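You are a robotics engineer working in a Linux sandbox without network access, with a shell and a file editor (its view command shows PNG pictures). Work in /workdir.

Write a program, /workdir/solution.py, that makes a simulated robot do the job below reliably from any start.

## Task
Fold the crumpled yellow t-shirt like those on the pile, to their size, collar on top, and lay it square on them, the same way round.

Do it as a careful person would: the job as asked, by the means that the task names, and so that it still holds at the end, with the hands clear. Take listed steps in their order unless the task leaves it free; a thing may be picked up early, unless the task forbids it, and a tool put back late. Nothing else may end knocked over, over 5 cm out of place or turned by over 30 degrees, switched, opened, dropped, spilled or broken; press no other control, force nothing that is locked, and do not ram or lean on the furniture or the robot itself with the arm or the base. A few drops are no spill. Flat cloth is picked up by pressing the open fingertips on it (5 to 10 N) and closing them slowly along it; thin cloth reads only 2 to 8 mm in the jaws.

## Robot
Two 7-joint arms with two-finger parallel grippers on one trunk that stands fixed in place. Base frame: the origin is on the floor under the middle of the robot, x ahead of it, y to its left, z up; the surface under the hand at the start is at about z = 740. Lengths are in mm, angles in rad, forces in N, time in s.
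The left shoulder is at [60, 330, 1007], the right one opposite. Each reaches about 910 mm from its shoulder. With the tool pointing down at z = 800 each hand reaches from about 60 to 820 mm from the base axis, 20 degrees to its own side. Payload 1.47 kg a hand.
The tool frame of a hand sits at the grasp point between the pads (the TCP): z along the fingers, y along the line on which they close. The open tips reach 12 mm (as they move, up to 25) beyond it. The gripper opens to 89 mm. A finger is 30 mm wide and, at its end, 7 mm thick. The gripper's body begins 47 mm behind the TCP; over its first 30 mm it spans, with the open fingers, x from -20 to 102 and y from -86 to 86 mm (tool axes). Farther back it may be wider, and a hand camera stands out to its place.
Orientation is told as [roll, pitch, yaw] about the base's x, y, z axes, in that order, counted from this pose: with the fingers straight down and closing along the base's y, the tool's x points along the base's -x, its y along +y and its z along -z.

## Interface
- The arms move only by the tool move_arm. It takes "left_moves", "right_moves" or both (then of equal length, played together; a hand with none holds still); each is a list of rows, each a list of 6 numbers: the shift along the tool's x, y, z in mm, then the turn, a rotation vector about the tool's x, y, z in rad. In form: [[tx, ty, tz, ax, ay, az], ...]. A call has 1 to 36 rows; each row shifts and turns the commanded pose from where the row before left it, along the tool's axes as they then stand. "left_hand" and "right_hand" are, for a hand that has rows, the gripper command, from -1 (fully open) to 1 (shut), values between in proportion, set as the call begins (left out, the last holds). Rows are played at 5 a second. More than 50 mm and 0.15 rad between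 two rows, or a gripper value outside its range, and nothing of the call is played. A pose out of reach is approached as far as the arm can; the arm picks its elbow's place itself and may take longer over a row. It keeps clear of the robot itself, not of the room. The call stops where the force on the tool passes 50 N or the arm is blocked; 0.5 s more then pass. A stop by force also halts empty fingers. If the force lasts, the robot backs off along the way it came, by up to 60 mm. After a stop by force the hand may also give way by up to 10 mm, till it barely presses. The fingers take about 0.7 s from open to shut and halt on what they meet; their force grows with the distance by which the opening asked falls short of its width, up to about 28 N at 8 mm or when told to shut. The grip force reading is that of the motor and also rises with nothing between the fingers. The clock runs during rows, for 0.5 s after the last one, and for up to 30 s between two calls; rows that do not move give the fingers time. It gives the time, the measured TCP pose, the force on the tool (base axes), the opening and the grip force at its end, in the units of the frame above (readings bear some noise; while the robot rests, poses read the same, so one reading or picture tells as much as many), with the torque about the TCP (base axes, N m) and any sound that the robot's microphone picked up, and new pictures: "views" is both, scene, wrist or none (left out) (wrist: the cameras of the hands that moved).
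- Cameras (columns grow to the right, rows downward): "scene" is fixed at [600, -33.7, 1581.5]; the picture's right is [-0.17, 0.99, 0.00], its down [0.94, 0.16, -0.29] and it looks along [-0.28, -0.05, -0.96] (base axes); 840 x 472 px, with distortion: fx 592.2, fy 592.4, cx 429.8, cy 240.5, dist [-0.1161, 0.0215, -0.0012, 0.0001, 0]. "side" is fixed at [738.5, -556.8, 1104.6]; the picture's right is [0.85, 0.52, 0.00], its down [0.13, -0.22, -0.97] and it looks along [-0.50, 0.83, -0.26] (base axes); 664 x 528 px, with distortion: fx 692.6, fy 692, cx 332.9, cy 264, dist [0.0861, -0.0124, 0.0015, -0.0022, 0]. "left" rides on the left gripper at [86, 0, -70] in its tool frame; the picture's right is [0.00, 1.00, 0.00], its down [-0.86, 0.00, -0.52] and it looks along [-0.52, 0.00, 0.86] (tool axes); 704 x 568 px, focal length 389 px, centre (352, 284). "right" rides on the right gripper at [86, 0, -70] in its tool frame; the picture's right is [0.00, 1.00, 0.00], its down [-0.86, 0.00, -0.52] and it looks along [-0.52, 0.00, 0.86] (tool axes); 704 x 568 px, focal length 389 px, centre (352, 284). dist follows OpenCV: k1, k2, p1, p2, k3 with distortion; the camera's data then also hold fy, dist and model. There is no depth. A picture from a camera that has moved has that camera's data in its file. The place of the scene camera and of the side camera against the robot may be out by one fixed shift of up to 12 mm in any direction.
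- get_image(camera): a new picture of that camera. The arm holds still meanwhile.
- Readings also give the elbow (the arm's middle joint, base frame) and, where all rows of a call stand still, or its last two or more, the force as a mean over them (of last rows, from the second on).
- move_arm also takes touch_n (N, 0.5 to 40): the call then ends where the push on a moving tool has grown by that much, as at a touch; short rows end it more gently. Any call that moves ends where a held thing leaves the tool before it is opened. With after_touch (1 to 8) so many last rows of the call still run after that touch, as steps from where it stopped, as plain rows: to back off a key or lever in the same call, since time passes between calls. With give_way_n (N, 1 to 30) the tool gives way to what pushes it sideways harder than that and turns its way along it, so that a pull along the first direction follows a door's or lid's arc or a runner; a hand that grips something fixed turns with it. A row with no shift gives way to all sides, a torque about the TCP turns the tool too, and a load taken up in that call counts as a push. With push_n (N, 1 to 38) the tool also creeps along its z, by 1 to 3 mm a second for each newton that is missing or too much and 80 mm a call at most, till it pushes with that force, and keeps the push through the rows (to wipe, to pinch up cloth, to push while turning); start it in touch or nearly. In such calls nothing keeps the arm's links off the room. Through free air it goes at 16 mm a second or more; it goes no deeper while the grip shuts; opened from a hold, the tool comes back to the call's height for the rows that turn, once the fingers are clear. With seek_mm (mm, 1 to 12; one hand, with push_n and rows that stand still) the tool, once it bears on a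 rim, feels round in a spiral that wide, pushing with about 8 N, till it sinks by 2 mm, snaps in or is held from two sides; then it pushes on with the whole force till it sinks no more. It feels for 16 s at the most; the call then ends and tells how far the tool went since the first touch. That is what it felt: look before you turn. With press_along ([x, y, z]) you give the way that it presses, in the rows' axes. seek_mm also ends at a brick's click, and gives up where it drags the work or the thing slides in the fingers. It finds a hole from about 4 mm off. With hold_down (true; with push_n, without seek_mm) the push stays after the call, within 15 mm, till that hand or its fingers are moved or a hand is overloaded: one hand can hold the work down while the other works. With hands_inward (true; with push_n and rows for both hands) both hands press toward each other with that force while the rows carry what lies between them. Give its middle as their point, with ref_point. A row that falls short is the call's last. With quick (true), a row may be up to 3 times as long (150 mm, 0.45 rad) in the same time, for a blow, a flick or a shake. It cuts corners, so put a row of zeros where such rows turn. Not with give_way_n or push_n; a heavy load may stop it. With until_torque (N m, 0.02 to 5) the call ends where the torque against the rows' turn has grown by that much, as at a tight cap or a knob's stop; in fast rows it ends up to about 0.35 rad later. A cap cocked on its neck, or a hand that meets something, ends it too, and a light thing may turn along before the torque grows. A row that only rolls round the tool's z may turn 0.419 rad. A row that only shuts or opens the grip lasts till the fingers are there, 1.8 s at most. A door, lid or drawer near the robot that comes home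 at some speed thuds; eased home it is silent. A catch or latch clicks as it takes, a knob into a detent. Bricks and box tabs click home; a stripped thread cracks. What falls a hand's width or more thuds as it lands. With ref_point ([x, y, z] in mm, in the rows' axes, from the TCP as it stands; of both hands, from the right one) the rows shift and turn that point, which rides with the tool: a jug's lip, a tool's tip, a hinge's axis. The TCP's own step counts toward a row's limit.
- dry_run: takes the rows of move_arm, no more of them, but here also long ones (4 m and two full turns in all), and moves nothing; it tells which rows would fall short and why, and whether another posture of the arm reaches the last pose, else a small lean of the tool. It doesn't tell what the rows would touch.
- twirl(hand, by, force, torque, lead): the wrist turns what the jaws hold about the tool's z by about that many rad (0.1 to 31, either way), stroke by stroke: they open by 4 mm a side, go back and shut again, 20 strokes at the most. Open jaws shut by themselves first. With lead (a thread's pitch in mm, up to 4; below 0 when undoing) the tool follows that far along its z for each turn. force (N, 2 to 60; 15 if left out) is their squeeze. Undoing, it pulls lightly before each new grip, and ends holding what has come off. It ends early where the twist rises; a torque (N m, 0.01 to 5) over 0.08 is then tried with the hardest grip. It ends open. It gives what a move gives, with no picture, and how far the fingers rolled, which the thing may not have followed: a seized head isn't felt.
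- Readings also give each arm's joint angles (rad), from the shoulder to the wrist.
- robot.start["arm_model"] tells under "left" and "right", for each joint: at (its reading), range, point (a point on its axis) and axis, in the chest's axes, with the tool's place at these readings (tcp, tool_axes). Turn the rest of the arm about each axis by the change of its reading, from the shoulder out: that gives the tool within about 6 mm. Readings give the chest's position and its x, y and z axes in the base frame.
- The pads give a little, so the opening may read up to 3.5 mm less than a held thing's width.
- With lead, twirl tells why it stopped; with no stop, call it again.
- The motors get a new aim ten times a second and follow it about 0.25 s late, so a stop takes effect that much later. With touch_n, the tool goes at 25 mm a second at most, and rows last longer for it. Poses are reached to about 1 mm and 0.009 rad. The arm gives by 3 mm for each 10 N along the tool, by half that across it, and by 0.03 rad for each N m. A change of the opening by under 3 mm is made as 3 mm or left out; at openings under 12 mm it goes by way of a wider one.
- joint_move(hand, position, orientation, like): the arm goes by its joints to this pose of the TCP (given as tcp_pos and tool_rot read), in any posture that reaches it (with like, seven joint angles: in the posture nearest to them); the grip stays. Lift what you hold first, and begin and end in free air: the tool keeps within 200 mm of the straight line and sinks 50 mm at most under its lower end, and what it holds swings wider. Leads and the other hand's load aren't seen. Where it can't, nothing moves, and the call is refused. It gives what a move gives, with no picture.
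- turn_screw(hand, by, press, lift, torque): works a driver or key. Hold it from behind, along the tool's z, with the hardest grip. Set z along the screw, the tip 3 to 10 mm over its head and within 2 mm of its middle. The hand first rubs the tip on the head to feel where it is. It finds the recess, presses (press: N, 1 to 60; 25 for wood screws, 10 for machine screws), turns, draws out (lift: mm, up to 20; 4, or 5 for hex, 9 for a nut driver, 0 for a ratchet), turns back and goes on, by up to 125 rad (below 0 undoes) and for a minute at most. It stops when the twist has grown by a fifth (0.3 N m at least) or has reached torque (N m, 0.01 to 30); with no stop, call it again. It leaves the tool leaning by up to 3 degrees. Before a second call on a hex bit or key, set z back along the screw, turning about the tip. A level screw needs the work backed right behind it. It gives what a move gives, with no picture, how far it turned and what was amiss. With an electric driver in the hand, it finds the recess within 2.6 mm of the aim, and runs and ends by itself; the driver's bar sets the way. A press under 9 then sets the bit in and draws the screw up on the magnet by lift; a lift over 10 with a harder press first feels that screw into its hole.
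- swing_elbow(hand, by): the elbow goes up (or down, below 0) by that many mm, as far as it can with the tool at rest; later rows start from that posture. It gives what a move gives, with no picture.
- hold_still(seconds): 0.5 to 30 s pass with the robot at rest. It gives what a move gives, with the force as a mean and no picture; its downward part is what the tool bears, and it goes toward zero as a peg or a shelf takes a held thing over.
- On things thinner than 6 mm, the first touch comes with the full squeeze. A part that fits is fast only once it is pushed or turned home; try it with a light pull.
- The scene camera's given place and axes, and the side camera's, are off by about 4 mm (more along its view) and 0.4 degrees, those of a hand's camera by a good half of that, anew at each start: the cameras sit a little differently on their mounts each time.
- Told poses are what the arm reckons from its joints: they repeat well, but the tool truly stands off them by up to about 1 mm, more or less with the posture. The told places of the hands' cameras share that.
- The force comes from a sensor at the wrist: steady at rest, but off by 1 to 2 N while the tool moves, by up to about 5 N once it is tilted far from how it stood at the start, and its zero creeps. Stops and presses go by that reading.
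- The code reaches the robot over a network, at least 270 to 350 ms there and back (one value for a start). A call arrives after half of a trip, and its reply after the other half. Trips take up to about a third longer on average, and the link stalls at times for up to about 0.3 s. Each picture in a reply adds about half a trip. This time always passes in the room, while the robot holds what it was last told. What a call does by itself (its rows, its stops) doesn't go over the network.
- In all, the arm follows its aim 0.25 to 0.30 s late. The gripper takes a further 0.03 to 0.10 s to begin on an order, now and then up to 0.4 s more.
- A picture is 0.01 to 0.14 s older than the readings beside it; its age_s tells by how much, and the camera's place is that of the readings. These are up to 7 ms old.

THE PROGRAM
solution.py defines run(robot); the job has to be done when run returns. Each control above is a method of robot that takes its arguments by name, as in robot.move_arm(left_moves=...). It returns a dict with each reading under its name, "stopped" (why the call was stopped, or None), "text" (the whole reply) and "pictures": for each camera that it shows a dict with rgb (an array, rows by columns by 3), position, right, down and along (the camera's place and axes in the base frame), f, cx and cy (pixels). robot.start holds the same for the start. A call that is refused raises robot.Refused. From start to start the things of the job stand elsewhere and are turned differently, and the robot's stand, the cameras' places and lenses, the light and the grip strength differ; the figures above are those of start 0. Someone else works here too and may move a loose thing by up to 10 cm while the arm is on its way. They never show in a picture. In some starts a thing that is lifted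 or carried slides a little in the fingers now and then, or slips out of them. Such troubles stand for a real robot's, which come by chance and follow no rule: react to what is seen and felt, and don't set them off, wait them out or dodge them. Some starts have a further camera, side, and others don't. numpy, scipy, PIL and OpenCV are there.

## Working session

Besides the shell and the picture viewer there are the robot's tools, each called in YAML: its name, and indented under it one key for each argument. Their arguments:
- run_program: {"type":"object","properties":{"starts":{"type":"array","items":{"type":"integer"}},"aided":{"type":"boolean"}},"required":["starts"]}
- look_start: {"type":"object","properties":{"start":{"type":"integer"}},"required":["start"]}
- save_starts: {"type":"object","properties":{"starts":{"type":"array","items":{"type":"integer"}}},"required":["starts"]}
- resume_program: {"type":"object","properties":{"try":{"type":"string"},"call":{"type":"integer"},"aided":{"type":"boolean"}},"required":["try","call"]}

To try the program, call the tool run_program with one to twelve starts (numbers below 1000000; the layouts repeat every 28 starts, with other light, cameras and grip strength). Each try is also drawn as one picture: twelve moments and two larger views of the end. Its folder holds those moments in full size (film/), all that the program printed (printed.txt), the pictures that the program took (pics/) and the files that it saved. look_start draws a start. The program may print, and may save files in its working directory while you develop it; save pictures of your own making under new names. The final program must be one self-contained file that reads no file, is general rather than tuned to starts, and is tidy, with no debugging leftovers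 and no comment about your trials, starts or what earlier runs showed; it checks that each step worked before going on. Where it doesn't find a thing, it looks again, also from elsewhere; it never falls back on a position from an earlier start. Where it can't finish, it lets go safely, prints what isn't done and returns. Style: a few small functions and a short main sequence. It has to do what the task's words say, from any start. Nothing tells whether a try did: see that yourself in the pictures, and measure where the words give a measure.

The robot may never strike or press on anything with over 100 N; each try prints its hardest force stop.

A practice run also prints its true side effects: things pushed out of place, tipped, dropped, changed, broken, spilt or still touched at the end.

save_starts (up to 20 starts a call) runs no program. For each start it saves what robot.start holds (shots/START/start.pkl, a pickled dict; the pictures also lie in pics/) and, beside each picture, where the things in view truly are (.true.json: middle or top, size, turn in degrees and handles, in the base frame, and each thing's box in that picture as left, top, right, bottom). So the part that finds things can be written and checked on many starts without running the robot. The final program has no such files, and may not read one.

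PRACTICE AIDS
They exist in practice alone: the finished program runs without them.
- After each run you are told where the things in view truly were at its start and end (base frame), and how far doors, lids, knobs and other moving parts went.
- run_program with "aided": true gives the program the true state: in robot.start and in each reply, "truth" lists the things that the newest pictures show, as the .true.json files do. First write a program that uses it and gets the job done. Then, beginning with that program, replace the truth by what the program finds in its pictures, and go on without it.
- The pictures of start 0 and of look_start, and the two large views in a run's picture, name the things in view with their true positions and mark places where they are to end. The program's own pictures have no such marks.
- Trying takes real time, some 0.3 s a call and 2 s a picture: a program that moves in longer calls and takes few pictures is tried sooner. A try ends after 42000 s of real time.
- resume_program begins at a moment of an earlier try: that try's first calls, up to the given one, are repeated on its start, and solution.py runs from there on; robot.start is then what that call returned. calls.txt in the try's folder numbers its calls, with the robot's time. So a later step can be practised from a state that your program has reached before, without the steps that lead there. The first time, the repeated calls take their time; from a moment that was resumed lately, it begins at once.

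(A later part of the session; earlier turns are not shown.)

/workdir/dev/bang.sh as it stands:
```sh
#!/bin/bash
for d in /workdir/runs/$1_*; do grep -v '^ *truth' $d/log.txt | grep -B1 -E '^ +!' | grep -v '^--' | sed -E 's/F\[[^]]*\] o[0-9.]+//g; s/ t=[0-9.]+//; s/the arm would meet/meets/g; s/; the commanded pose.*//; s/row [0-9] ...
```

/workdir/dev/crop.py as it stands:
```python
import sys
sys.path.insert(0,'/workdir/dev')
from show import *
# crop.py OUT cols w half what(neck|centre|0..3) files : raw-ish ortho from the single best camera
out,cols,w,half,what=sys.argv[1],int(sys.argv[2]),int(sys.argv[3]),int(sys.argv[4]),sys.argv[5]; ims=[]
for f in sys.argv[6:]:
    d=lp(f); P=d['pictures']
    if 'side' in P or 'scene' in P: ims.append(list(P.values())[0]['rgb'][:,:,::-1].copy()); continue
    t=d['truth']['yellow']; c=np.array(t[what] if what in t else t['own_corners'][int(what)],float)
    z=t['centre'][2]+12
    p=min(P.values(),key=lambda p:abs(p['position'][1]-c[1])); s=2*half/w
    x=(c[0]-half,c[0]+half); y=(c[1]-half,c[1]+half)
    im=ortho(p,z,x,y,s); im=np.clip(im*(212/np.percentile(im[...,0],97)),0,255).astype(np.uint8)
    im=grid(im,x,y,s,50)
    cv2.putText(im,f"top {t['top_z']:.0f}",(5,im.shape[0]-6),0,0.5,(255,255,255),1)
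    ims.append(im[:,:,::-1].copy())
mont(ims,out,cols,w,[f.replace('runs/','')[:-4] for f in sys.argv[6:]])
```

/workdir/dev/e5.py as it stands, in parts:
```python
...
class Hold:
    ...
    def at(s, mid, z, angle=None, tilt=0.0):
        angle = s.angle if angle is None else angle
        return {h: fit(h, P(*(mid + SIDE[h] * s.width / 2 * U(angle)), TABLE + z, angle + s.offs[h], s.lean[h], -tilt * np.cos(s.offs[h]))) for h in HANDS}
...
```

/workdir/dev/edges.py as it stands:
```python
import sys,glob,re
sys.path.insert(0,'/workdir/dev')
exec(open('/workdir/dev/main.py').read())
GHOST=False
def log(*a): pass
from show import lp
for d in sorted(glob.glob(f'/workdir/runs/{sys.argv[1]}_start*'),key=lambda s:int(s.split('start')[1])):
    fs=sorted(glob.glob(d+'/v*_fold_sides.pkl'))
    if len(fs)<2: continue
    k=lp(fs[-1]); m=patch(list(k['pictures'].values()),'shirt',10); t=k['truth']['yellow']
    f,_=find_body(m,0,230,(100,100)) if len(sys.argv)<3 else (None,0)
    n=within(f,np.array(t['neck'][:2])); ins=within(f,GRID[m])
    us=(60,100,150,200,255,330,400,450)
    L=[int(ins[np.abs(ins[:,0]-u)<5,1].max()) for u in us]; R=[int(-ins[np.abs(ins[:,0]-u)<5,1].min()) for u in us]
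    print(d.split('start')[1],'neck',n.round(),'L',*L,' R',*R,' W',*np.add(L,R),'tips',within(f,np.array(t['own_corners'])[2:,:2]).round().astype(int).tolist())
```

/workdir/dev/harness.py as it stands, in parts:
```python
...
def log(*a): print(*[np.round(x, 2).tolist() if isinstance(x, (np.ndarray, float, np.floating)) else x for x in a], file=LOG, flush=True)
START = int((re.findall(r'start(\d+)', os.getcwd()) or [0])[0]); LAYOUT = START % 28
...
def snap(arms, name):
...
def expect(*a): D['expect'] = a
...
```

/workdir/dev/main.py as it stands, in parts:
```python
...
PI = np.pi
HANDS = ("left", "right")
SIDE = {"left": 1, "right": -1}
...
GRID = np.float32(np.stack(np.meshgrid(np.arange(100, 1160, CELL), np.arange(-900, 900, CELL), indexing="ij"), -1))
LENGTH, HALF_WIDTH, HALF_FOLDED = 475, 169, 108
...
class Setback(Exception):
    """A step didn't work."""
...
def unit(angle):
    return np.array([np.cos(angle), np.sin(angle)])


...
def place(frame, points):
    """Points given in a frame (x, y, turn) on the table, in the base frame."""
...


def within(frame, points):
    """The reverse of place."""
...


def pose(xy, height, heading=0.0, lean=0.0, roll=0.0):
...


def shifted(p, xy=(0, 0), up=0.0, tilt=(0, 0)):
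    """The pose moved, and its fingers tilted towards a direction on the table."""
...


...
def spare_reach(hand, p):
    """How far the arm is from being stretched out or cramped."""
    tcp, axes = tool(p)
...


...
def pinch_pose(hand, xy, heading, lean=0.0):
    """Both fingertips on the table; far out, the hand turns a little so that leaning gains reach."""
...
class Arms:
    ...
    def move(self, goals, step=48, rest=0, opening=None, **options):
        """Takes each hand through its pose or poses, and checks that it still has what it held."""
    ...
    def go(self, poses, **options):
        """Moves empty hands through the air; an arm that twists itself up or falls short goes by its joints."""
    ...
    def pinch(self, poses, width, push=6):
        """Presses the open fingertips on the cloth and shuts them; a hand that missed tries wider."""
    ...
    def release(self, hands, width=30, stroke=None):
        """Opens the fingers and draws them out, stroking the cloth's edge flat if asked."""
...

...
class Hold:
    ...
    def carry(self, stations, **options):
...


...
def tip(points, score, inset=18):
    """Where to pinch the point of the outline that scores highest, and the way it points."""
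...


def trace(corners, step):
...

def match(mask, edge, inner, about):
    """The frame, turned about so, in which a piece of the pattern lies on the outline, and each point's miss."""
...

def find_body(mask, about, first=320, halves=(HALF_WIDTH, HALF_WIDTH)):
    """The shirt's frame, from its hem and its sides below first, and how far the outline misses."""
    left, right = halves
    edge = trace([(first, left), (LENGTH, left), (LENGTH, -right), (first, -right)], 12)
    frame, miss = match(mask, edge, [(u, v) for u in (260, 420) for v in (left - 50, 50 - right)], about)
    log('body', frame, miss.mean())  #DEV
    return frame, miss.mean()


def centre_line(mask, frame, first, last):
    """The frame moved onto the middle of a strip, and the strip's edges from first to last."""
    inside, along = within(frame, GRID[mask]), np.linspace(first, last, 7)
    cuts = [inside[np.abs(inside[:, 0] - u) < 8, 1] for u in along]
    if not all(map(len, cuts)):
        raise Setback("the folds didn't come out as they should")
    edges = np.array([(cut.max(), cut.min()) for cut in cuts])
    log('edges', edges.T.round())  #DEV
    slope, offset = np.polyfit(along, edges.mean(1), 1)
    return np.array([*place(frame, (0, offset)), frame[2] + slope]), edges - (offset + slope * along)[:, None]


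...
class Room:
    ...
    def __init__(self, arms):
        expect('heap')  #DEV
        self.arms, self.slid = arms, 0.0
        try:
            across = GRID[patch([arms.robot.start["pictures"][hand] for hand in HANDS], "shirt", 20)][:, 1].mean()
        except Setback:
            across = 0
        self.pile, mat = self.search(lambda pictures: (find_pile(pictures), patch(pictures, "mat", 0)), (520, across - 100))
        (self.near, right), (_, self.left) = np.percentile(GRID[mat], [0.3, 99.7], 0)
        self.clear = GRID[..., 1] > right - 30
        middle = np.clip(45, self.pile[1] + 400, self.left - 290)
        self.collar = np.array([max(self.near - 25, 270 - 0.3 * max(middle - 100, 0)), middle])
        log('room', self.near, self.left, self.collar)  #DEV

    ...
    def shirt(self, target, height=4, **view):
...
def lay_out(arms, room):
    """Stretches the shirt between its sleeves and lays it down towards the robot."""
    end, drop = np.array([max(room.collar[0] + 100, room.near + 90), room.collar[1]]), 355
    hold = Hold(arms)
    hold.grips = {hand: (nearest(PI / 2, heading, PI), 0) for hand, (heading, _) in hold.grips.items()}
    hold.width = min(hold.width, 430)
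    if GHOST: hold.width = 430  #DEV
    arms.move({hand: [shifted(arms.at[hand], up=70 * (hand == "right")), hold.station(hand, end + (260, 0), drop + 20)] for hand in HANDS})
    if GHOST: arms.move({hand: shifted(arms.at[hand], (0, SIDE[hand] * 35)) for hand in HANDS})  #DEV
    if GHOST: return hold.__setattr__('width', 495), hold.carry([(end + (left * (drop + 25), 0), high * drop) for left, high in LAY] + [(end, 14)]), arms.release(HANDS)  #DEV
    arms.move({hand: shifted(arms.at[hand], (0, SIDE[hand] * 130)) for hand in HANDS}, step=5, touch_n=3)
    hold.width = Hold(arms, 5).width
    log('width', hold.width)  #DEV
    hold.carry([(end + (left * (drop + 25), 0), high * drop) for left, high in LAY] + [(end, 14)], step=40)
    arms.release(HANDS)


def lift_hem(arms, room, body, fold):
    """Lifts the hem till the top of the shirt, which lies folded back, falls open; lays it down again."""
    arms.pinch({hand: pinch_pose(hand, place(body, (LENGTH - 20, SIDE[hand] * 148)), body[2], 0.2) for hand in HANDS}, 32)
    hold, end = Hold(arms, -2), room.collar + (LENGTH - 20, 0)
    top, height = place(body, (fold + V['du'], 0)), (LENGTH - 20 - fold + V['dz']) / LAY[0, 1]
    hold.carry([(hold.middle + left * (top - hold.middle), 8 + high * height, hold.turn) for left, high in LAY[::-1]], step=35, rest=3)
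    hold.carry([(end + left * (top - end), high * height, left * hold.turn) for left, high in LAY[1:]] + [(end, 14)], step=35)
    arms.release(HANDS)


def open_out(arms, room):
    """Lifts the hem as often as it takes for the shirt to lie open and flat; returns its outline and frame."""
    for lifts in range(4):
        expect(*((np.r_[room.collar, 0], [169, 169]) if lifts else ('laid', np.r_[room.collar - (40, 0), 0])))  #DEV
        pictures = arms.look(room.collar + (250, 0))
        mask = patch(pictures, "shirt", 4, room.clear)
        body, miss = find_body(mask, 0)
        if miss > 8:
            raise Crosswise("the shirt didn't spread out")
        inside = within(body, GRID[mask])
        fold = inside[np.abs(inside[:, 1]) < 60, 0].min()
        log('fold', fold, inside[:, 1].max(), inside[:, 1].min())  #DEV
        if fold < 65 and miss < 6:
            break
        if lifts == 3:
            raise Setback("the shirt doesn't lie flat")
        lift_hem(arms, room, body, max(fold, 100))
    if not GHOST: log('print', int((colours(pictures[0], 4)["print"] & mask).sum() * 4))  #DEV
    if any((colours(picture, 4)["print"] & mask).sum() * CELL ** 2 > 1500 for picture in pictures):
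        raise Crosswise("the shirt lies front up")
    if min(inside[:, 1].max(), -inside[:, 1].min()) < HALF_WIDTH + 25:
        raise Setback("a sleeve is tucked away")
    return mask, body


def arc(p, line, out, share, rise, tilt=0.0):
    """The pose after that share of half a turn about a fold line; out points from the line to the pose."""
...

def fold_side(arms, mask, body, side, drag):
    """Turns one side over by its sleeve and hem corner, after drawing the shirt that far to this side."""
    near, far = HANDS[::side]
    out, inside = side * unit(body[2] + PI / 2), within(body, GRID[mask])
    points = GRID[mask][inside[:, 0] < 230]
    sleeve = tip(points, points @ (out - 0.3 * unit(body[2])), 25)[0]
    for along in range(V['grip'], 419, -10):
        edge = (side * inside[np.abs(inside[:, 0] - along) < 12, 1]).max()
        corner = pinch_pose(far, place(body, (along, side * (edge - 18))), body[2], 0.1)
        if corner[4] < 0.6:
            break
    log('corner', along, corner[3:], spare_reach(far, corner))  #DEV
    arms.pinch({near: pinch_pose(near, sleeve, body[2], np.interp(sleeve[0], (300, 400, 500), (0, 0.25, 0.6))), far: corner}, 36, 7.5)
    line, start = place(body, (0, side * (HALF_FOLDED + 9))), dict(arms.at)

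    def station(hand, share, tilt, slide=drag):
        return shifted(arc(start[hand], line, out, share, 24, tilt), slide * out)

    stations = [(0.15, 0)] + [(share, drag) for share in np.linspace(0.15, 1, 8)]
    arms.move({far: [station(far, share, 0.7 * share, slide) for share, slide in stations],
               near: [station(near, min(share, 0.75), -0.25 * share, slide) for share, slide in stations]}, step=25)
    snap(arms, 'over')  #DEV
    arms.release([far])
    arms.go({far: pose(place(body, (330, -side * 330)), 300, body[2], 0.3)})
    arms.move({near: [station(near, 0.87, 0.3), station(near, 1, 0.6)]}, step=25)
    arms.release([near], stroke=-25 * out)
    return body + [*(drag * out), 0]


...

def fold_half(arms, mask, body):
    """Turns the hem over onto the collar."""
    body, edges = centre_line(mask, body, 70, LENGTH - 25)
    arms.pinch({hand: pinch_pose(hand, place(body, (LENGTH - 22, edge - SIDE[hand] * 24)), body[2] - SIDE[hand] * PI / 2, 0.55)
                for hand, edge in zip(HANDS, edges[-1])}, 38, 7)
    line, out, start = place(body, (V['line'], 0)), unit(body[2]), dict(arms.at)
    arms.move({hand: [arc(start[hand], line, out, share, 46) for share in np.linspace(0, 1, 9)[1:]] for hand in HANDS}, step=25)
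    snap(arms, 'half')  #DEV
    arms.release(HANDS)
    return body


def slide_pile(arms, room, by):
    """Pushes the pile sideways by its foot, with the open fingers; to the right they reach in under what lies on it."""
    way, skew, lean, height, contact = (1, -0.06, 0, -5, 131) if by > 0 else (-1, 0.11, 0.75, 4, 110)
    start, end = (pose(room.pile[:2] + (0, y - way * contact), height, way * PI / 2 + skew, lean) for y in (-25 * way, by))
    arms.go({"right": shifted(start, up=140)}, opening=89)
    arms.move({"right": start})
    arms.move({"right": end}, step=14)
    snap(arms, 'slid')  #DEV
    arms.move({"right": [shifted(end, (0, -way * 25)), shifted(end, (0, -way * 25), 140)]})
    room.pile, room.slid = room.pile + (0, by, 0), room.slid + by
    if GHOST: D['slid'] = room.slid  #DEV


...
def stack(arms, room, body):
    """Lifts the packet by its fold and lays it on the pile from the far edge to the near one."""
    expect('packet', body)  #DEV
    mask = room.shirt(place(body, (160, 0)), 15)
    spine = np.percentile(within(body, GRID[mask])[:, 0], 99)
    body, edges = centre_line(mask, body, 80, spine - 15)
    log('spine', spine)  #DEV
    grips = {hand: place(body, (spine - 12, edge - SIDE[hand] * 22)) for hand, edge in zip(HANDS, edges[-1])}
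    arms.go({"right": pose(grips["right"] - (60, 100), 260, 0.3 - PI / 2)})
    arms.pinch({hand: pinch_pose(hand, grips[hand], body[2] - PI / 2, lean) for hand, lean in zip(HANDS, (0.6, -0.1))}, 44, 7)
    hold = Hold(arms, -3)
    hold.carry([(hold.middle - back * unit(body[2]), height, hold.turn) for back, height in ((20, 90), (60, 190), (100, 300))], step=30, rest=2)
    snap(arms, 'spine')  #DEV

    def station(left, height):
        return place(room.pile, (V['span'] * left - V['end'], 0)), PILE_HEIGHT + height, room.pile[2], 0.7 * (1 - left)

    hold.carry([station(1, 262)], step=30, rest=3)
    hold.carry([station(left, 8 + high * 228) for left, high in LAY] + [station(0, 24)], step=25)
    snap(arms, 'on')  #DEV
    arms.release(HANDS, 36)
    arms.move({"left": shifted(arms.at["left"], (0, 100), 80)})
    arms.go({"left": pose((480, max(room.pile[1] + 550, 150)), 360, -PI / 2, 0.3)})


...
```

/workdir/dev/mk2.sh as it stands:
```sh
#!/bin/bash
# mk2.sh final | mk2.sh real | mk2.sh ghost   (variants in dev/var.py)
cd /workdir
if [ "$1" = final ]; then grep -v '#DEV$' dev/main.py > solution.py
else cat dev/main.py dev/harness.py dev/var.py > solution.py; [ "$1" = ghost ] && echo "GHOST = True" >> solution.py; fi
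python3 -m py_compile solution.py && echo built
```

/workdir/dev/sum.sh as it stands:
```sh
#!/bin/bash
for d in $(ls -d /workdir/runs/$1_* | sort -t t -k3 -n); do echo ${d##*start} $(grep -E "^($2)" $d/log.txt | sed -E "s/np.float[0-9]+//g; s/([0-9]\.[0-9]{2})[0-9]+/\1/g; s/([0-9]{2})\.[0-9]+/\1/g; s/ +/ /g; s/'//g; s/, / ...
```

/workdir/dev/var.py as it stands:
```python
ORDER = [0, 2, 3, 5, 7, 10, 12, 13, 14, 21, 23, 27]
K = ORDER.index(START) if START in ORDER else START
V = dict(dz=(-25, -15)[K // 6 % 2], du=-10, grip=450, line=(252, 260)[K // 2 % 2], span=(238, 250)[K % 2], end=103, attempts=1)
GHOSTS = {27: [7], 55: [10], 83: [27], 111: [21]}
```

```bash
cd /workdir; cp dev/main.py dev/main_023.py; python3 - <<'E'
s=open('dev/main.py').read()
def rep(a,b,cnt=1):
    global s
    assert s.count(a)==cnt,(a,s.count(a))
    s=s.replace(a,b)
i=s.index('def find_body'); j=s.index('def centre_line')
s=s[:i]+'''def find_body(mask, about, first=320, sides=(1, -1)):
    """The shirt's frame, from the hem and the open sides below first, and how far the outline misses."""
    edge = np.vstack([trace([(first, HALF_WIDTH), (LENGTH, HALF_WIDTH), (LENGTH, 0)], 12) * [1, side] for side in sides])
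    frame, miss = match(mask, edge, [(u, side * v) for u in (260, 420) for v in (-60, 120) for side in sides], about)
    log('body', frame, miss.mean())  #DEV
    return frame, miss.mean()


def reach_across(mask, body, side, first, last):
    """How far the cloth reaches to one side of the shirt's middle, between first and last along it."""
    along, across = within(body, GRID[mask]).T
    return np.max(side * across[(along > first) & (along < last)], initial=0)


'''+s[j:]
rep('''        if fold < 65 and miss < 6:
            break''','''        if fold < 65 and miss < 6:
            body = find_body(mask, body[2], 240)[0]
            break''')
i=s.index('def fold_side('); j=s.index('def fold_half')
s=s[:i]+'''def swing(p, body, side, half, shares, tilt):
    """The poses that turn a side of the shirt over, so that half is left of its width."""
    return [arc(p, place(body, (0, side * half)), side * unit(body[2] + PI / 2), share, 24, tilt * share) for share in shares]


def corner_pose(hand, mask, body, side):
    """Where the hand pinches the side's edge, as near to the hem as it reaches with ease."""
    for along in (450, 435, 420):
        edge = reach_across(mask, body, side, along - 12, along + 12)
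        p = pinch_pose(hand, place(body, (along, side * (edge - 18))), body[2], 0.1)
        if p[4] < 0.6:
            break
    log('corner', along, p[3:], spare_reach(hand, p))  #DEV
    return p


def fold_side(arms, mask, body, side, drag):
    """Turns one side over by its sleeve and, if in reach, its hem corner, after drawing the shirt that far to this side."""
    near, far = HANDS[::side]
    out = side * unit(body[2] + PI / 2)
    points = GRID[mask][within(body, GRID[mask])[:, 0] < 230]
    sleeve = tip(points, points @ (out - 0.3 * unit(body[2])), 25)[0]
    grips = {near: pinch_pose(near, sleeve, body[2], np.interp(sleeve[0], (300, 400, 500), (0, 0.25, 0.6))), far: corner_pose(far, mask, body, side)}
    if grips[far][4] > V['both'] and not drag:
        del grips[far]
        arms.go({far: pose(place(body, (330, -side * 330)), 300, body[2], 0.3)})
    arms.pinch(grips, 36, 7.5)
    shares = np.linspace(0.15, 1, 8)
    paths = {near: swing(arms.at[near], body, side, V['top'], np.minimum(shares, 0.75), -0.25), far: swing(arms.at[far], body, side, V['hem'], shares, 0.7)}
    landing = swing(shifted(arms.at[near], drag * out), body + [*(drag * out), 0], side, V['top'], (0.87, 1), 0.55)
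    arms.move({hand: [paths[hand][0]] + [shifted(p, drag * out) for p in paths[hand]] for hand in grips}, step=25)
    snap(arms, 'over')  #DEV
    if far in grips:
        arms.release([far])
        arms.go({far: pose(place(body, (330, -side * 330)), 300, body[2], 0.3)})
    arms.move({near: landing}, step=25)
    arms.release([near], stroke=-25 * out)
    return body + [*(drag * out), 0]


def fold_corner(arms, mask, body, side):
    """Turns a hem corner over that still lies open."""
    hand = HANDS[side < 0]
    arms.pinch({hand: corner_pose(hand, mask, body, side)}, 36, 7.5)
    arms.move({hand: swing(arms.at[hand], body, side, V['hem'], np.linspace(0.15, 1, 8), 0.7)}, step=25)
    arms.release([hand])


def fold_sides(arms, room, mask, body):
    first = -1 if body[1] > -10 else 1
    goal = np.clip(first * 45, room.pile[1] + 290, room.left - 185)
    for side, drag in ((first, max(first * (goal - body[1]), 0)), (-first, 0)):
        body = fold_side(arms, mask, body, side, drag)
        for tries in range(3):
            expect(body, [169 if s == -first == -side else 103 for s in (1, -1)])  #DEV
            mask = room.shirt(place(body, (LENGTH / 2, 0)), 8)
            if side == first:
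                body = find_body(mask, body[2], 240, [-side])[0]
            log('reach', [round(reach_across(mask, body, side, u - 25, u + 25)) for u in range(50, 460, 50)])  #DEV
            if reach_across(mask, body, side, 380, LENGTH) < HALF_FOLDED + 15:
                break
            if tries == 2:
                raise Setback("a hem corner didn't fold over")
            fold_corner(arms, mask, body, side)
        if reach_across(mask, body, side, 0, 380) > HALF_FOLDED + 25:
            raise Setback("a sleeve didn't fold over")
    return mask, body


'''+s[j:]
rep('''for y in (-25 * way, by))''','''for y in (-45 * way, by))''')
rep('''    arms.move({"right": [shifted(end, (0, -way * 25)), shifted(end, (0, -way * 25), 140)]})''','''    arms.move({"right": [shifted(end, (0, -way * 45)), shifted(end, (0, -way * 45), 140)]})''')
rep('''    grips = {hand: place(body, (spine - 12, edge - SIDE[hand] * 22)) for hand, edge in zip(HANDS, edges[-1])}''',
'''    grips = {hand: place(body, (spine - 12, edge - SIDE[hand] * inset)) for hand, edge, inset in zip(HANDS, edges[-1], V['insets'])}
    offset = (V['insets'][1] - V['insets'][0]) / 2 + edges[-1].mean()''')
rep('zip(HANDS, (0.6, -0.1))}, 44, 7)',"zip(HANDS, (V['lean'], -0.1))}, 44, 7)")
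rep('''    snap(arms, 'spine')  #DEV
''','''    snap(arms, 'hang')  #DEV
    hold.grips = {hand: (heading, lean + SIDE[hand] * V['inward']) for hand, (heading, lean) in hold.grips.items()}
    hold.width += V['taut']
    hold.carry([(hold.middle - 100 * unit(body[2]), 300, hold.turn)], rest=3)  #DEV
    snap(arms, 'spine')  #DEV
''')
rep("(V['span'] * left - V['end'], 0)","(248 * left - 99, offset)")
rep("max(self.near - 25, 270","max(self.near - np.clip(self.near - 290, 25, V['hang']), 270")
rep("max(room.collar[0] + 100, room.near + 90)","max(room.collar[0] + 100, room.near + 70)")
rep("(fold + V['du'], 0)","(fold - 10, 0)")
rep("(LENGTH - 20 - fold + V['dz'])","(LENGTH - 40 - fold)")
rep("place(body, (V['line'], 0))","place(body, (257, 0))")
open('dev/main.py','w').write(s)
open('dev/var.py','w').write('''ORDER = [0, 2, 3, 5, 7, 10, 12, 13, 14, 21, 23, 27]
K = ORDER.index(START) if START in ORDER else START
V = dict(top=121, hem=(106, 96)[K % 2], both=0.6, hang=55, attempts=1,
         **(dict(insets=(38, 22), lean=0.6, inward=0, taut=5), dict(insets=(26, 22), lean=0.38, inward=0.27, taut=0), dict(insets=(42, 30), lean=0.6, inward=0, taut=0))[K // 2 % 3])
if START in (5, 10): V['both'] = 0
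GHOSTS = {27: [7], 55: [10], 83: [27], 111: [21]}
''')
E
dev/mk2.sh ghost
```

```text
built
```

run_program:
  starts: [27,55,83,111]
  aided: true

```text
start 27: the program ran to its end; ended at 199 s after 69 calls; force stops 0; side effects: none; picture: runs/024_start27/film.png
truly, at the start (base frame, mm): yellow t-shirt middle [645.0, 217.0, 766.0], its own corners (two of the hem, then the upper outer ends) [[591.0, 192.0, 746.0], [616.0, 240.0, 742.0], [656.0, 184.0, 741.0], [638.0, 363.0, 747.0]], the middle of its top edge [684.0, 257.0, 742.0], 21% lying open; folded teal t-shirt middle [641.0, -288.0, 771.0], turned -89.0 degrees
truly, at the end (base frame, mm): yellow t-shirt middle [645.0, 217.0, 766.0], its own corners (two of the hem, then the upper outer ends) [[591.0, 192.0, 746.0], [616.0, 240.0, 742.0], [656.0, 184.0, 741.0], [638.0, 363.0, 747.0]], the middle of its top edge [684.0, 257.0, 742.0], 21% lying open

start 55: the program ran to its end; ended at 267 s after 87 calls; force stops 0; side effects: none; picture: runs/024_start55/film.png
truly, at the start (base frame, mm): yellow t-shirt middle [645.0, 217.0, 766.0], its own corners (two of the hem, then the upper outer ends) [[591.0, 192.0, 746.0], [616.0, 240.0, 742.0], [656.0, 184.0, 741.0], [638.0, 363.0, 747.0]], the middle of its top edge [684.0, 257.0, 742.0], 21% lying open; folded teal t-shirt middle [641.0, -288.0, 771.0], turned -89.0 degrees; folded grey t-shirt middle [639.0, -296.0, 750.0], turned -91.0 degrees
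truly, at the end (base frame, mm): yellow t-shirt middle [645.0, 217.0, 766.0], its own corners (two of the hem, then the upper outer ends) [[591.0, 192.0, 746.0], [616.0, 240.0, 742.0], [656.0, 184.0, 741.0], [638.0, 363.0, 747.0]], the middle of its top edge [684.0, 257.0, 742.0], 21% lying open

start 83: the program ran to its end; ended at 208 s after 67 calls; force stops 0; side effects: none; picture: runs/024_start83/film.png
truly, at the start (base frame, mm): yellow t-shirt middle [645.0, 217.0, 766.0], its own corners (two of the hem, then the upper outer ends) [[591.0, 192.0, 746.0], [616.0, 240.0, 742.0], [656.0, 184.0, 741.0], [638.0, 363.0, 747.0]], the middle of its top edge [684.0, 257.0, 742.0], 21% lying open; folded teal t-shirt middle [641.0, -288.0, 771.0], turned -89.0 degrees; folded grey t-shirt middle [639.0, -296.0, 750.0], turned -91.0 degrees
truly, at the end (base frame, mm): yellow t-shirt middle [645.0, 217.0, 766.0], its own corners (two of the hem, then the upper outer ends) [[591.0, 192.0, 746.0], [616.0, 240.0, 742.0], [656.0, 184.0, 741.0], [638.0, 363.0, 747.0]], the middle of its top edge [684.0, 257.0, 742.0], 21% lying open

start 111: the program ran to its end; ended at 204 s after 67 calls; force stops 0; side effects: none; picture: runs/024_start111/film.png
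truly, at the start (base frame, mm): yellow t-shirt middle [645.0, 217.0, 766.0], its own corners (two of the hem, then the upper outer ends) [[591.0, 192.0, 746.0], [616.0, 240.0, 742.0], [656.0, 184.0, 741.0], [638.0, 363.0, 747.0]], the middle of its top edge [684.0, 257.0, 742.0], 21% lying open
truly, at the end (base frame, mm): yellow t-shirt middle [645.0, 217.0, 766.0], its own corners (two of the hem, then the upper outer ends) [[591.0, 192.0, 746.0], [616.0, 240.0, 742.0], [656.0, 184.0, 741.0], [638.0, 363.0, 747.0]], the middle of its top edge [684.0, 257.0, 742.0], 21% lying open
```

```bash
cd /workdir; dev/bang.sh 024 8 280; dev/sum.sh 024 'room|corner|reach' 400
```

```text
55: [6] L10 take_sleeves | l [405,-230,1380] [0.19,1.56,-0.5]  ! left hand : (row 28: meets the other arm; short by 5.0 mm and 0.087 rad)
27 room 192 754 [206,312] corner 450 [-0.0,0.1,0.0] 124 reach [109,108,108,107,107,106,106,105,105] corner 420 [0.49,0.98,0.0] 11 reach [104,104,104,103,104,104,105,103,104]
55 room 242 202 [270,-88] corner 450 [-0.0,0.25,0.0] 9.53 reach [109,109,108,108,107,106,106,105,105] corner 450 [0.01,0.48,0.0] 9.63 reach [103,104,104,103,104,104,105,103,104]
83 room 392 554 [337,112] corner 450 [0.0,0.47,0.0] 9.69 reach [108,108,107,107,106,106,105,105,104] corner 420 [0.19,0.65,0.0] 10 reach [104,105,103,104,104,103,103,104,102]
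111 room 192 654 [236,212] corner 450 [0.0,0.1,0.0] 61 reach [108,108,107,107,106,106,105,105,104] corner 420 [0.19,0.65,0.0] 9.81 reach [104,105,103,104,104,103,103,104,102]
```

```bash
cd /workdir; dev/mk2.sh real; tail -8 solution.py
```

```text
built
        p.start.update({k: v for k, v in p.hold_still(seconds=0.5).items() if k != 'pictures'})
GHOST = False
ORDER = [0, 2, 3, 5, 7, 10, 12, 13, 14, 21, 23, 27]
K = ORDER.index(START) if START in ORDER else START
V = dict(top=121, hem=(106, 96)[K % 2], both=0.6, hang=55, attempts=1,
         **(dict(insets=(38, 22), lean=0.6, inward=0, taut=5), dict(insets=(26, 22), lean=0.38, inward=0.27, taut=0), dict(insets=(42, 30), lean=0.6, inward=0, taut=0))[K // 2 % 3])
if START in (5, 10): V['both'] = 0
GHOSTS = {27: [7], 55: [10], 83: [27], 111: [21]}
```

run_program:
  starts: [0,2,3,5,7,10,12,13,14,21,23,27]
  aided: true

```text
start 0: the program ran to its end; ended at 282 s after 116 calls; force stops 0; side effects: none; picture: runs/025_start0/film.png
truly, at the start (base frame, mm): yellow t-shirt middle [562.0, -3.0, 766.0], its own corners (two of the hem, then the upper outer ends) [[510.0, -34.0, 746.0], [530.0, 16.0, 742.0], [576.0, -35.0, 741.0], [540.0, 141.0, 747.0]], the middle of its top edge [596.0, 40.0, 742.0], 20% lying open
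truly, at the end (base frame, mm): yellow t-shirt middle [478.0, -436.0, 795.0], its own corners (two of the hem, then the upper outer ends) [[586.0, -392.0, 787.0], [588.0, -492.0, 788.0], [524.0, -404.0, 799.0], [494.0, -444.0, 786.0]], the middle of its top edge [598.0, -435.0, 783.0], 27% lying open

start 2: the program ran to its end; ended at 263 s after 110 calls; force stops 0; side effects: none; picture: runs/025_start2/film.png
truly, at the start (base frame, mm): yellow t-shirt middle [632.0, 141.0, 766.0], its own corners (two of the hem, then the upper outer ends) [[574.0, 125.0, 746.0], [606.0, 168.0, 742.0], [638.0, 107.0, 741.0], [648.0, 287.0, 747.0]], the middle of its top edge [676.0, 175.0, 742.0], 21% lying open; folded teal t-shirt middle [541.0, -338.0, 771.0], turned -89.0 degrees; folded grey t-shirt middle [539.0, -346.0, 750.0], turned -91.0 degrees
truly, at the end (base frame, mm): yellow t-shirt middle [526.0, -333.0, 797.0], its own corners (two of the hem, then the upper outer ends) [[650.0, -295.0, 793.0], [621.0, -365.0, 792.0], [575.0, -326.0, 797.0], [554.0, -343.0, 786.0]], the middle of its top edge [639.0, -330.0, 787.0], 26% lying open

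start 3: the program ran to its end; ended at 334 s after 139 calls; force stops 0; side effects: none; picture: runs/025_start3/film.png
truly, at the start (base frame, mm): yellow t-shirt middle [516.0, -102.0, 766.0], its own corners (two of the hem, then the upper outer ends) [[456.0, -105.0, 746.0], [497.0, -70.0, 742.0], [513.0, -137.0, 741.0], [565.0, 35.0, 747.0]], the middle of its top edge [567.0, -80.0, 742.0], 20% lying open; folded teal t-shirt middle [491.0, -538.0, 771.0], turned -89.0 degrees
truly, at the end (base frame, mm): yellow t-shirt middle [476.0, -525.0, 799.0], its own corners (two of the hem, then the upper outer ends) [[581.0, -476.0, 796.0], [591.0, -555.0, 790.0], [506.0, -507.0, 791.0], [488.0, -536.0, 786.0]], the middle of its top edge [599.0, -535.0, 791.0], 25% lying open; folded teal t-shirt middle [497.0, -526.0, 771.0], turned -89.0 degrees

start 5: the program ran to its end; ended at 265 s after 116 calls; force stops 0; side effects: none; picture: runs/025_start5/film.png
truly, at the start (base frame, mm): yellow t-shirt middle [496.0, 166.0, 766.0], its own corners (two of the hem, then the upper outer ends) [[440.0, 145.0, 746.0], [469.0, 191.0, 742.0], [505.0, 132.0, 741.0], [501.0, 312.0, 747.0]], the middle of its top edge [538.0, 202.0, 742.0], 20% lying open; folded teal t-shirt middle [491.0, -338.0, 771.0], turned -89.0 degrees; folded grey t-shirt middle [489.0, -346.0, 750.0], turned -91.0 degrees
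truly, at the end (base frame, mm): yellow t-shirt middle [470.0, -340.0, 797.0], its own corners (two of the hem, then the upper outer ends) [[563.0, -280.0, 787.0], [582.0, -400.0, 788.0], [518.0, -418.0, 804.0], [464.0, -339.0, 789.0]], the middle of its top edge [592.0, -318.0, 789.0], 28% lying open

start 7: the program ran to its end; ended at 290 s after 121 calls; force stops 0; side effects: none; picture: runs/025_start7/film.png
truly, at the start (base frame, mm): yellow t-shirt middle [487.0, 427.0, 766.0], its own corners (two of the hem, then the upper outer ends) [[428.0, 420.0, 746.0], [467.0, 458.0, 742.0], [487.0, 392.0, 741.0], [527.0, 568.0, 747.0]], the middle of its top edge [537.0, 453.0, 742.0], 20% lying open; folded teal t-shirt middle [441.0, -88.0, 771.0], turned -89.0 degrees; folded grey t-shirt middle [439.0, -96.0, 750.0], turned -91.0 degrees
truly, at the end (base frame, mm): yellow t-shirt middle [427.0, -94.0, 795.0], its own corners (two of the hem, then the upper outer ends) [[537.0, 11.0, 791.0], [541.0, -141.0, 786.0], [471.0, -54.0, 798.0], [465.0, -94.0, 787.0]], the middle of its top edge [549.0, -116.0, 788.0], 28% lying open

start 10: the program ran to its end; ended at 360 s after 140 calls; force stops 0; side effects: none; picture: runs/025_start10/film.png
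truly, at the start (base frame, mm): yellow t-shirt middle [554.0, -242.0, 766.0], its own corners (two of the hem, then the upper outer ends) [[500.0, -268.0, 746.0], [524.0, -219.0, 742.0], [565.0, -275.0, 741.0], [545.0, -96.0, 747.0]], the middle of its top edge [592.0, -201.0, 742.0], 20% lying open; folded teal t-shirt middle [491.0, -638.0, 771.0], turned -89.0 degrees; folded grey t-shirt middle [489.0, -646.0, 750.0], turned -91.0 degrees
truly, at the end (base frame, mm): yellow t-shirt middle [496.0, -645.0, 794.0], its own corners (two of the hem, then the upper outer ends) [[612.0, -593.0, 789.0], [590.0, -734.0, 783.0], [542.0, -662.0, 786.0], [547.0, -616.0, 790.0]], the middle of its top edge [615.0, -623.0, 789.0], 30% lying open; folded teal t-shirt middle [497.0, -639.0, 771.0], turned -89.0 degrees

start 12: the program ran to its end; ended at 261 s after 110 calls; force stops 0; side effects: none; picture: runs/025_start12/film.png
truly, at the start (base frame, mm): yellow t-shirt middle [484.0, 50.0, 766.0], its own corners (two of the hem, then the upper outer ends) [[433.0, 19.0, 746.0], [452.0, 69.0, 742.0], [499.0, 18.0, 741.0], [461.0, 194.0, 747.0]], the middle of its top edge [518.0, 94.0, 742.0], 20% lying open; folded teal t-shirt middle [441.0, -338.0, 771.0], turned -89.0 degrees
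truly, at the end (base frame, mm): yellow t-shirt middle [426.0, -332.0, 796.0], its own corners (two of the hem, then the upper outer ends) [[535.0, -245.0, 786.0], [534.0, -377.0, 791.0], [446.0, -319.0, 800.0], [475.0, -334.0, 786.0]], the middle of its top edge [540.0, -343.0, 785.0], 28% lying open

start 13: the program ran to its end; ended at 293 s after 125 calls; force stops 0; side effects: none; picture: runs/025_start13/film.png
truly, at the start (base frame, mm): yellow t-shirt middle [581.0, -29.0, 766.0], its own corners (two of the hem, then the upper outer ends) [[523.0, -45.0, 746.0], [555.0, -2.0, 742.0], [587.0, -63.0, 741.0], [596.0, 117.0, 747.0]], the middle of its top edge [625.0, 5.0, 742.0], 20% lying open; folded teal t-shirt middle [591.0, -438.0, 771.0], turned -89.0 degrees; folded grey t-shirt middle [589.0, -446.0, 750.0], turned -91.0 degrees
truly, at the end (base frame, mm): yellow t-shirt middle [583.0, -429.0, 798.0], its own corners (two of the hem, then the upper outer ends) [[671.0, -407.0, 794.0], [670.0, -459.0, 788.0], [647.0, -469.0, 807.0], [645.0, -399.0, 801.0]], the middle of its top edge [706.0, -436.0, 783.0], 27% lying open; folded teal t-shirt middle [592.0, -430.0, 771.0], turned -87.0 degrees

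start 14: the program ran to its end; ended at 268 s after 111 calls; force stops 0; side effects: none; picture: runs/025_start14/film.png
truly, at the start (base frame, mm): yellow t-shirt middle [471.0, 208.0, 766.0], its own corners (two of the hem, then the upper outer ends) [[423.0, 174.0, 746.0], [438.0, 225.0, 742.0], [488.0, 178.0, 741.0], [438.0, 350.0, 747.0]], the middle of its top edge [502.0, 255.0, 742.0], 21% lying open; folded teal t-shirt middle [491.0, -238.0, 771.0], turned -89.0 degrees; folded grey t-shirt middle [489.0, -246.0, 750.0], turned -91.0 degrees
truly, at the end (base frame, mm): yellow t-shirt middle [464.0, -238.0, 800.0], its own corners (two of the hem, then the upper outer ends) [[573.0, -222.0, 788.0], [575.0, -286.0, 793.0], [486.0, -217.0, 811.0], [496.0, -241.0, 787.0]], the middle of its top edge [580.0, -254.0, 790.0], 24% lying open

start 21: the program ran to its end; ended at 291 s after 122 calls; force stops 0; side effects: none; picture: runs/025_start21/film.png
truly, at the start (base frame, mm): yellow t-shirt middle [472.0, 316.0, 766.0], its own corners (two of the hem, then the upper outer ends) [[420.0, 286.0, 746.0], [440.0, 336.0, 742.0], [486.0, 284.0, 741.0], [452.0, 460.0, 747.0]], the middle of its top edge [507.0, 359.0, 742.0], 20% lying open; folded teal t-shirt middle [441.0, -188.0, 771.0], turned -89.0 degrees; folded grey t-shirt middle [439.0, -196.0, 750.0], turned -91.0 degrees
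truly, at the end (base frame, mm): yellow t-shirt middle [432.0, -192.0, 800.0], its own corners (two of the hem, then the upper outer ends) [[517.0, -144.0, 783.0], [514.0, -208.0, 789.0], [490.0, -171.0, 804.0], [449.0, -207.0, 793.0]], the middle of its top edge [561.0, -210.0, 782.0], 26% lying open

start 23: the program ran to its end; ended at 317 s after 127 calls; force stops 0; side effects: none; picture: runs/025_start23/film.png
truly, at the start (base frame, mm): yellow t-shirt middle [598.0, -144.0, 766.0], its own corners (two of the hem, then the upper outer ends) [[540.0, -156.0, 746.0], [574.0, -115.0, 742.0], [602.0, -178.0, 741.0], [624.0, 0.0, 747.0]], the middle of its top edge [645.0, -113.0, 742.0], 20% lying open
truly, at the end (base frame, mm): yellow t-shirt middle [582.0, -537.0, 799.0], its own corners (two of the hem, then the upper outer ends) [[713.0, -465.0, 788.0], [664.0, -560.0, 790.0], [625.0, -514.0, 805.0], [627.0, -562.0, 803.0]], the middle of its top edge [701.0, -542.0, 794.0], 25% lying open; folded teal t-shirt middle [599.0, -538.0, 771.0], turned -90.0 degrees

start 27: the program ran to its end; ended at 293 s after 124 calls; force stops 0; side effects: none; picture: runs/025_start27/film.png
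truly, at the start (base frame, mm): yellow t-shirt middle [645.0, 217.0, 766.0], its own corners (two of the hem, then the upper outer ends) [[591.0, 192.0, 746.0], [616.0, 240.0, 742.0], [656.0, 184.0, 741.0], [638.0, 363.0, 747.0]], the middle of its top edge [684.0, 257.0, 742.0], 21% lying open; folded teal t-shirt middle [641.0, -288.0, 771.0], turned -89.0 degrees
truly, at the end (base frame, mm): yellow t-shirt middle [640.0, -287.0, 794.0], its own corners (two of the hem, then the upper outer ends) [[749.0, -226.0, 788.0], [729.0, -339.0, 790.0], [700.0, -321.0, 795.0], [704.0, -256.0, 789.0]], the middle of its top edge [764.0, -294.0, 779.0], 31% lying open; folded teal t-shirt middle [641.0, -288.0, 771.0], turned -89.0 degrees
```

```bash
cd /workdir; dev/sum.sh 025 'variant|fold|spine|onpile' 300 | sed 's/top:121,//; s/both:0.6,//; s/hang:55,attempts:1,//'; dev/bang.sh 025 4 240; python3 dev/track.py 025 fold_sides stack hang spine inspect_pile; python3 dev/edges.py 025; python3 dev/crop.py /tmp/a.png 4 380 170 centre runs/025_start{0,2,3,5,7,10,12,13,14,21,23,27}/v*_final.pkl
```

```text
0 variant {hem:106,insets:(38,22),lean:0.6,inward:0,taut:5} fold 132 262 -264 fold 19 261 -265 spine 239 onpile [-125,-110] [116,109]
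2 variant {hem:96,insets:(38,22),lean:0.6,inward:0,taut:5} fold 133 270 -245 fold -9.47 272 -251 spine 233 onpile [-127,-102] [115,111]
3 variant {hem:106,insets:(26,22),lean:0.38,inward:0.27,taut:0} fold 134 267 -254 fold 22 256 -268 spine 235 onpile [-128,-100] [112,104]
5 variant {hem:96,both:0,insets:(26,22),lean:0.38,inward:0.27,taut:0} fold 195 263 -209 fold 62 258 -221 spine 239 onpile [-130,-122] [116,119]
7 variant {hem:106,insets:(42,30),lean:0.6,inward:0,taut:0} fold 130 269 -265 fold 11 265 -268 spine 237 onpile [-128,-123] [118,109]
10 variant {hem:96,both:0,insets:(42,30),lean:0.6,inward:0,taut:0} fold 156 236 -254 fold 49 251 -258 spine 239 onpile [-112,-127] [125,128]
12 variant {hem:106,insets:(38,22),lean:0.6,inward:0,taut:5} fold 126 270 -266 fold 16 263 -260 spine 236 onpile [-128,-111] [111,127]
13 variant {hem:96,insets:(38,22),lean:0.6,inward:0,taut:5} fold 134 239 -259 fold 36 210 -209 spine 239 onpile [-122,-104] [119,107]
14 variant {hem:106,insets:(26,22),lean:0.38,inward:0.27,taut:0} fold 138 262 -256 fold 20 254 -267 spine 231 onpile [-132,-103] [104,101]
21 variant {hem:96,insets:(26,22),lean:0.38,inward:0.27,taut:0} fold 124 277 -255 fold 10 265 -263 spine 239 onpile [-122,-107] [122,94]
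23 variant {hem:106,insets:(42,30),lean:0.6,inward:0,taut:0} fold 125 267 -264 fold 32 263 -258 spine 238 onpile [-125,-105] [114,104]
27 variant {hem:96,insets:(42,30),lean:0.6,inward:0,taut:0} fold 128 262 -251 fold 32 227 -248 spine 244 onpile [-118,-119] [122,121]
10: [135] slide_pile | r [493,-499,799] [-1.47,0.75,-0.0]  ! stopped in row 3 (right hand): the held thing left the tool
21: [114] stack.release | l [318,-91,831] [-1.53,0.66,0.7]  | r [344,-274,804] [-1.54,-0.55,0.48]  ! right hand : (row 1: meets the robot's body; short by 41.0 mm and 0.035 rad)
0 fold_ (250,19,26) (238,-53,18) | stack (-125,8,6) (-132,-22,8) | hang (-10,49,71) (-12,-42,74) | spine (-14,60,71) (-14,-30,74) | inspe (108,44,47) (110,-56,48)
2 fold_ (245,-4,28) (246,-27,22) | stack (-124,3,4) (-130,-4,2) | hang (-5,47,67) (-19,-28,78) | spine (-11,53,67) (-24,-21,78) | inspe (124,38,53) (95,-32,52)
3 fold_ (246,15,22) (222,-69,10) | stack (-84,14,52) (-132,-36,5) | hang (-21,42,80) (-10,-36,71) | spine (-27,28,86) (0,-32,78) | inspe (106,46,56) (115,-33,50)
5 fold_ (238,25,19) (230,-15,28) | stack (-116,9,7) (-124,1,2) | hang (-10,64,86) (-4,-63,73) | spine (-14,48,92) (-9,-56,76) | inspe (93,60,47) (112,-60,48)
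7 fold_ (233,48,19) (241,-35,18) | stack (-122,30,2) (-130,-18,2) | hang (-22,85,77) (-5,-39,77) | spine (-26,87,77) (-7,-36,77) | inspe (110,105,51) (114,-47,46)
10 fold_ (238,29,23) (212,-34,13) | stack (-137,10,2) (-116,-31,2) | hang (-7,68,62) (-15,-94,76) | spine (-10,75,62) (-17,-86,76) | inspe (113,57,49) (97,-84,43)
12 fold_ (249,18,28) (231,-41,13) | stack (-126,9,29) (-131,-14,9) | hang (-19,74,70) (-5,-43,76) | spine (-20,89,70) (-7,-30,75) | inspe (109,87,46) (108,-45,51)
13 fold_ (248,11,23) (237,-20,13) | stack (-94,29,-31) (-98,1,-19) | hang (-3,29,78) (-10,-20,87) | spine (-9,31,78) (-14,-18,87) | inspe (88,23,54) (88,-30,48)
14 fold_ (244,16,24) (235,-55,17) | stack (-134,10,2) (-127,-29,30) | hang (-18,24,76) (-8,-54,79) | spine (-16,11,83) (-6,-40,85) | inspe (109,16,48) (111,-48,53)
21 fold_ (236,41,18) (237,-20,24) | stack (-117,25,5) (-117,-1,5) | hang (-10,44,90) (-14,-15,92) | spine (-12,40,96) (-11,-12,98) | inspe (85,48,43) (82,-16,49)
23 fold_ (248,38,24) (235,-8,19) | stack (-90,24,-47) (-92,-16,-29) | hang (-6,78,67) (-23,-19,93) | spine (-13,86,66) (-27,-11,92) | inspe (130,74,47) (81,-22,51)
27 fold_ (242,19,14) (237,-51,19) | stack (-100,17,-7) (-104,0,-9) | hang (2,72,77) (-11,-45,82) | spine (1,76,77) (-10,-41,82) | inspe (109,61,48) (89,-52,50)Traceback (most recent call last):
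  File "/workdir/dev/edges.py", line 14, in <module>
    L=[int(ins[np.abs(ins[:,0]-u)<5,1].max()) for u in us]; R=[int(-ins[np.abs(ins[:,0]-u)<5,1].min()) for u in us]
           ~~~~~~~~~~~~~~~~~~~~~~~~~~~~~~~^^
    return umr_maximum(a, axis, None, out, keepdims, initial, where)
ValueError: zero-size array to reduction operation maximum which has no identity
```

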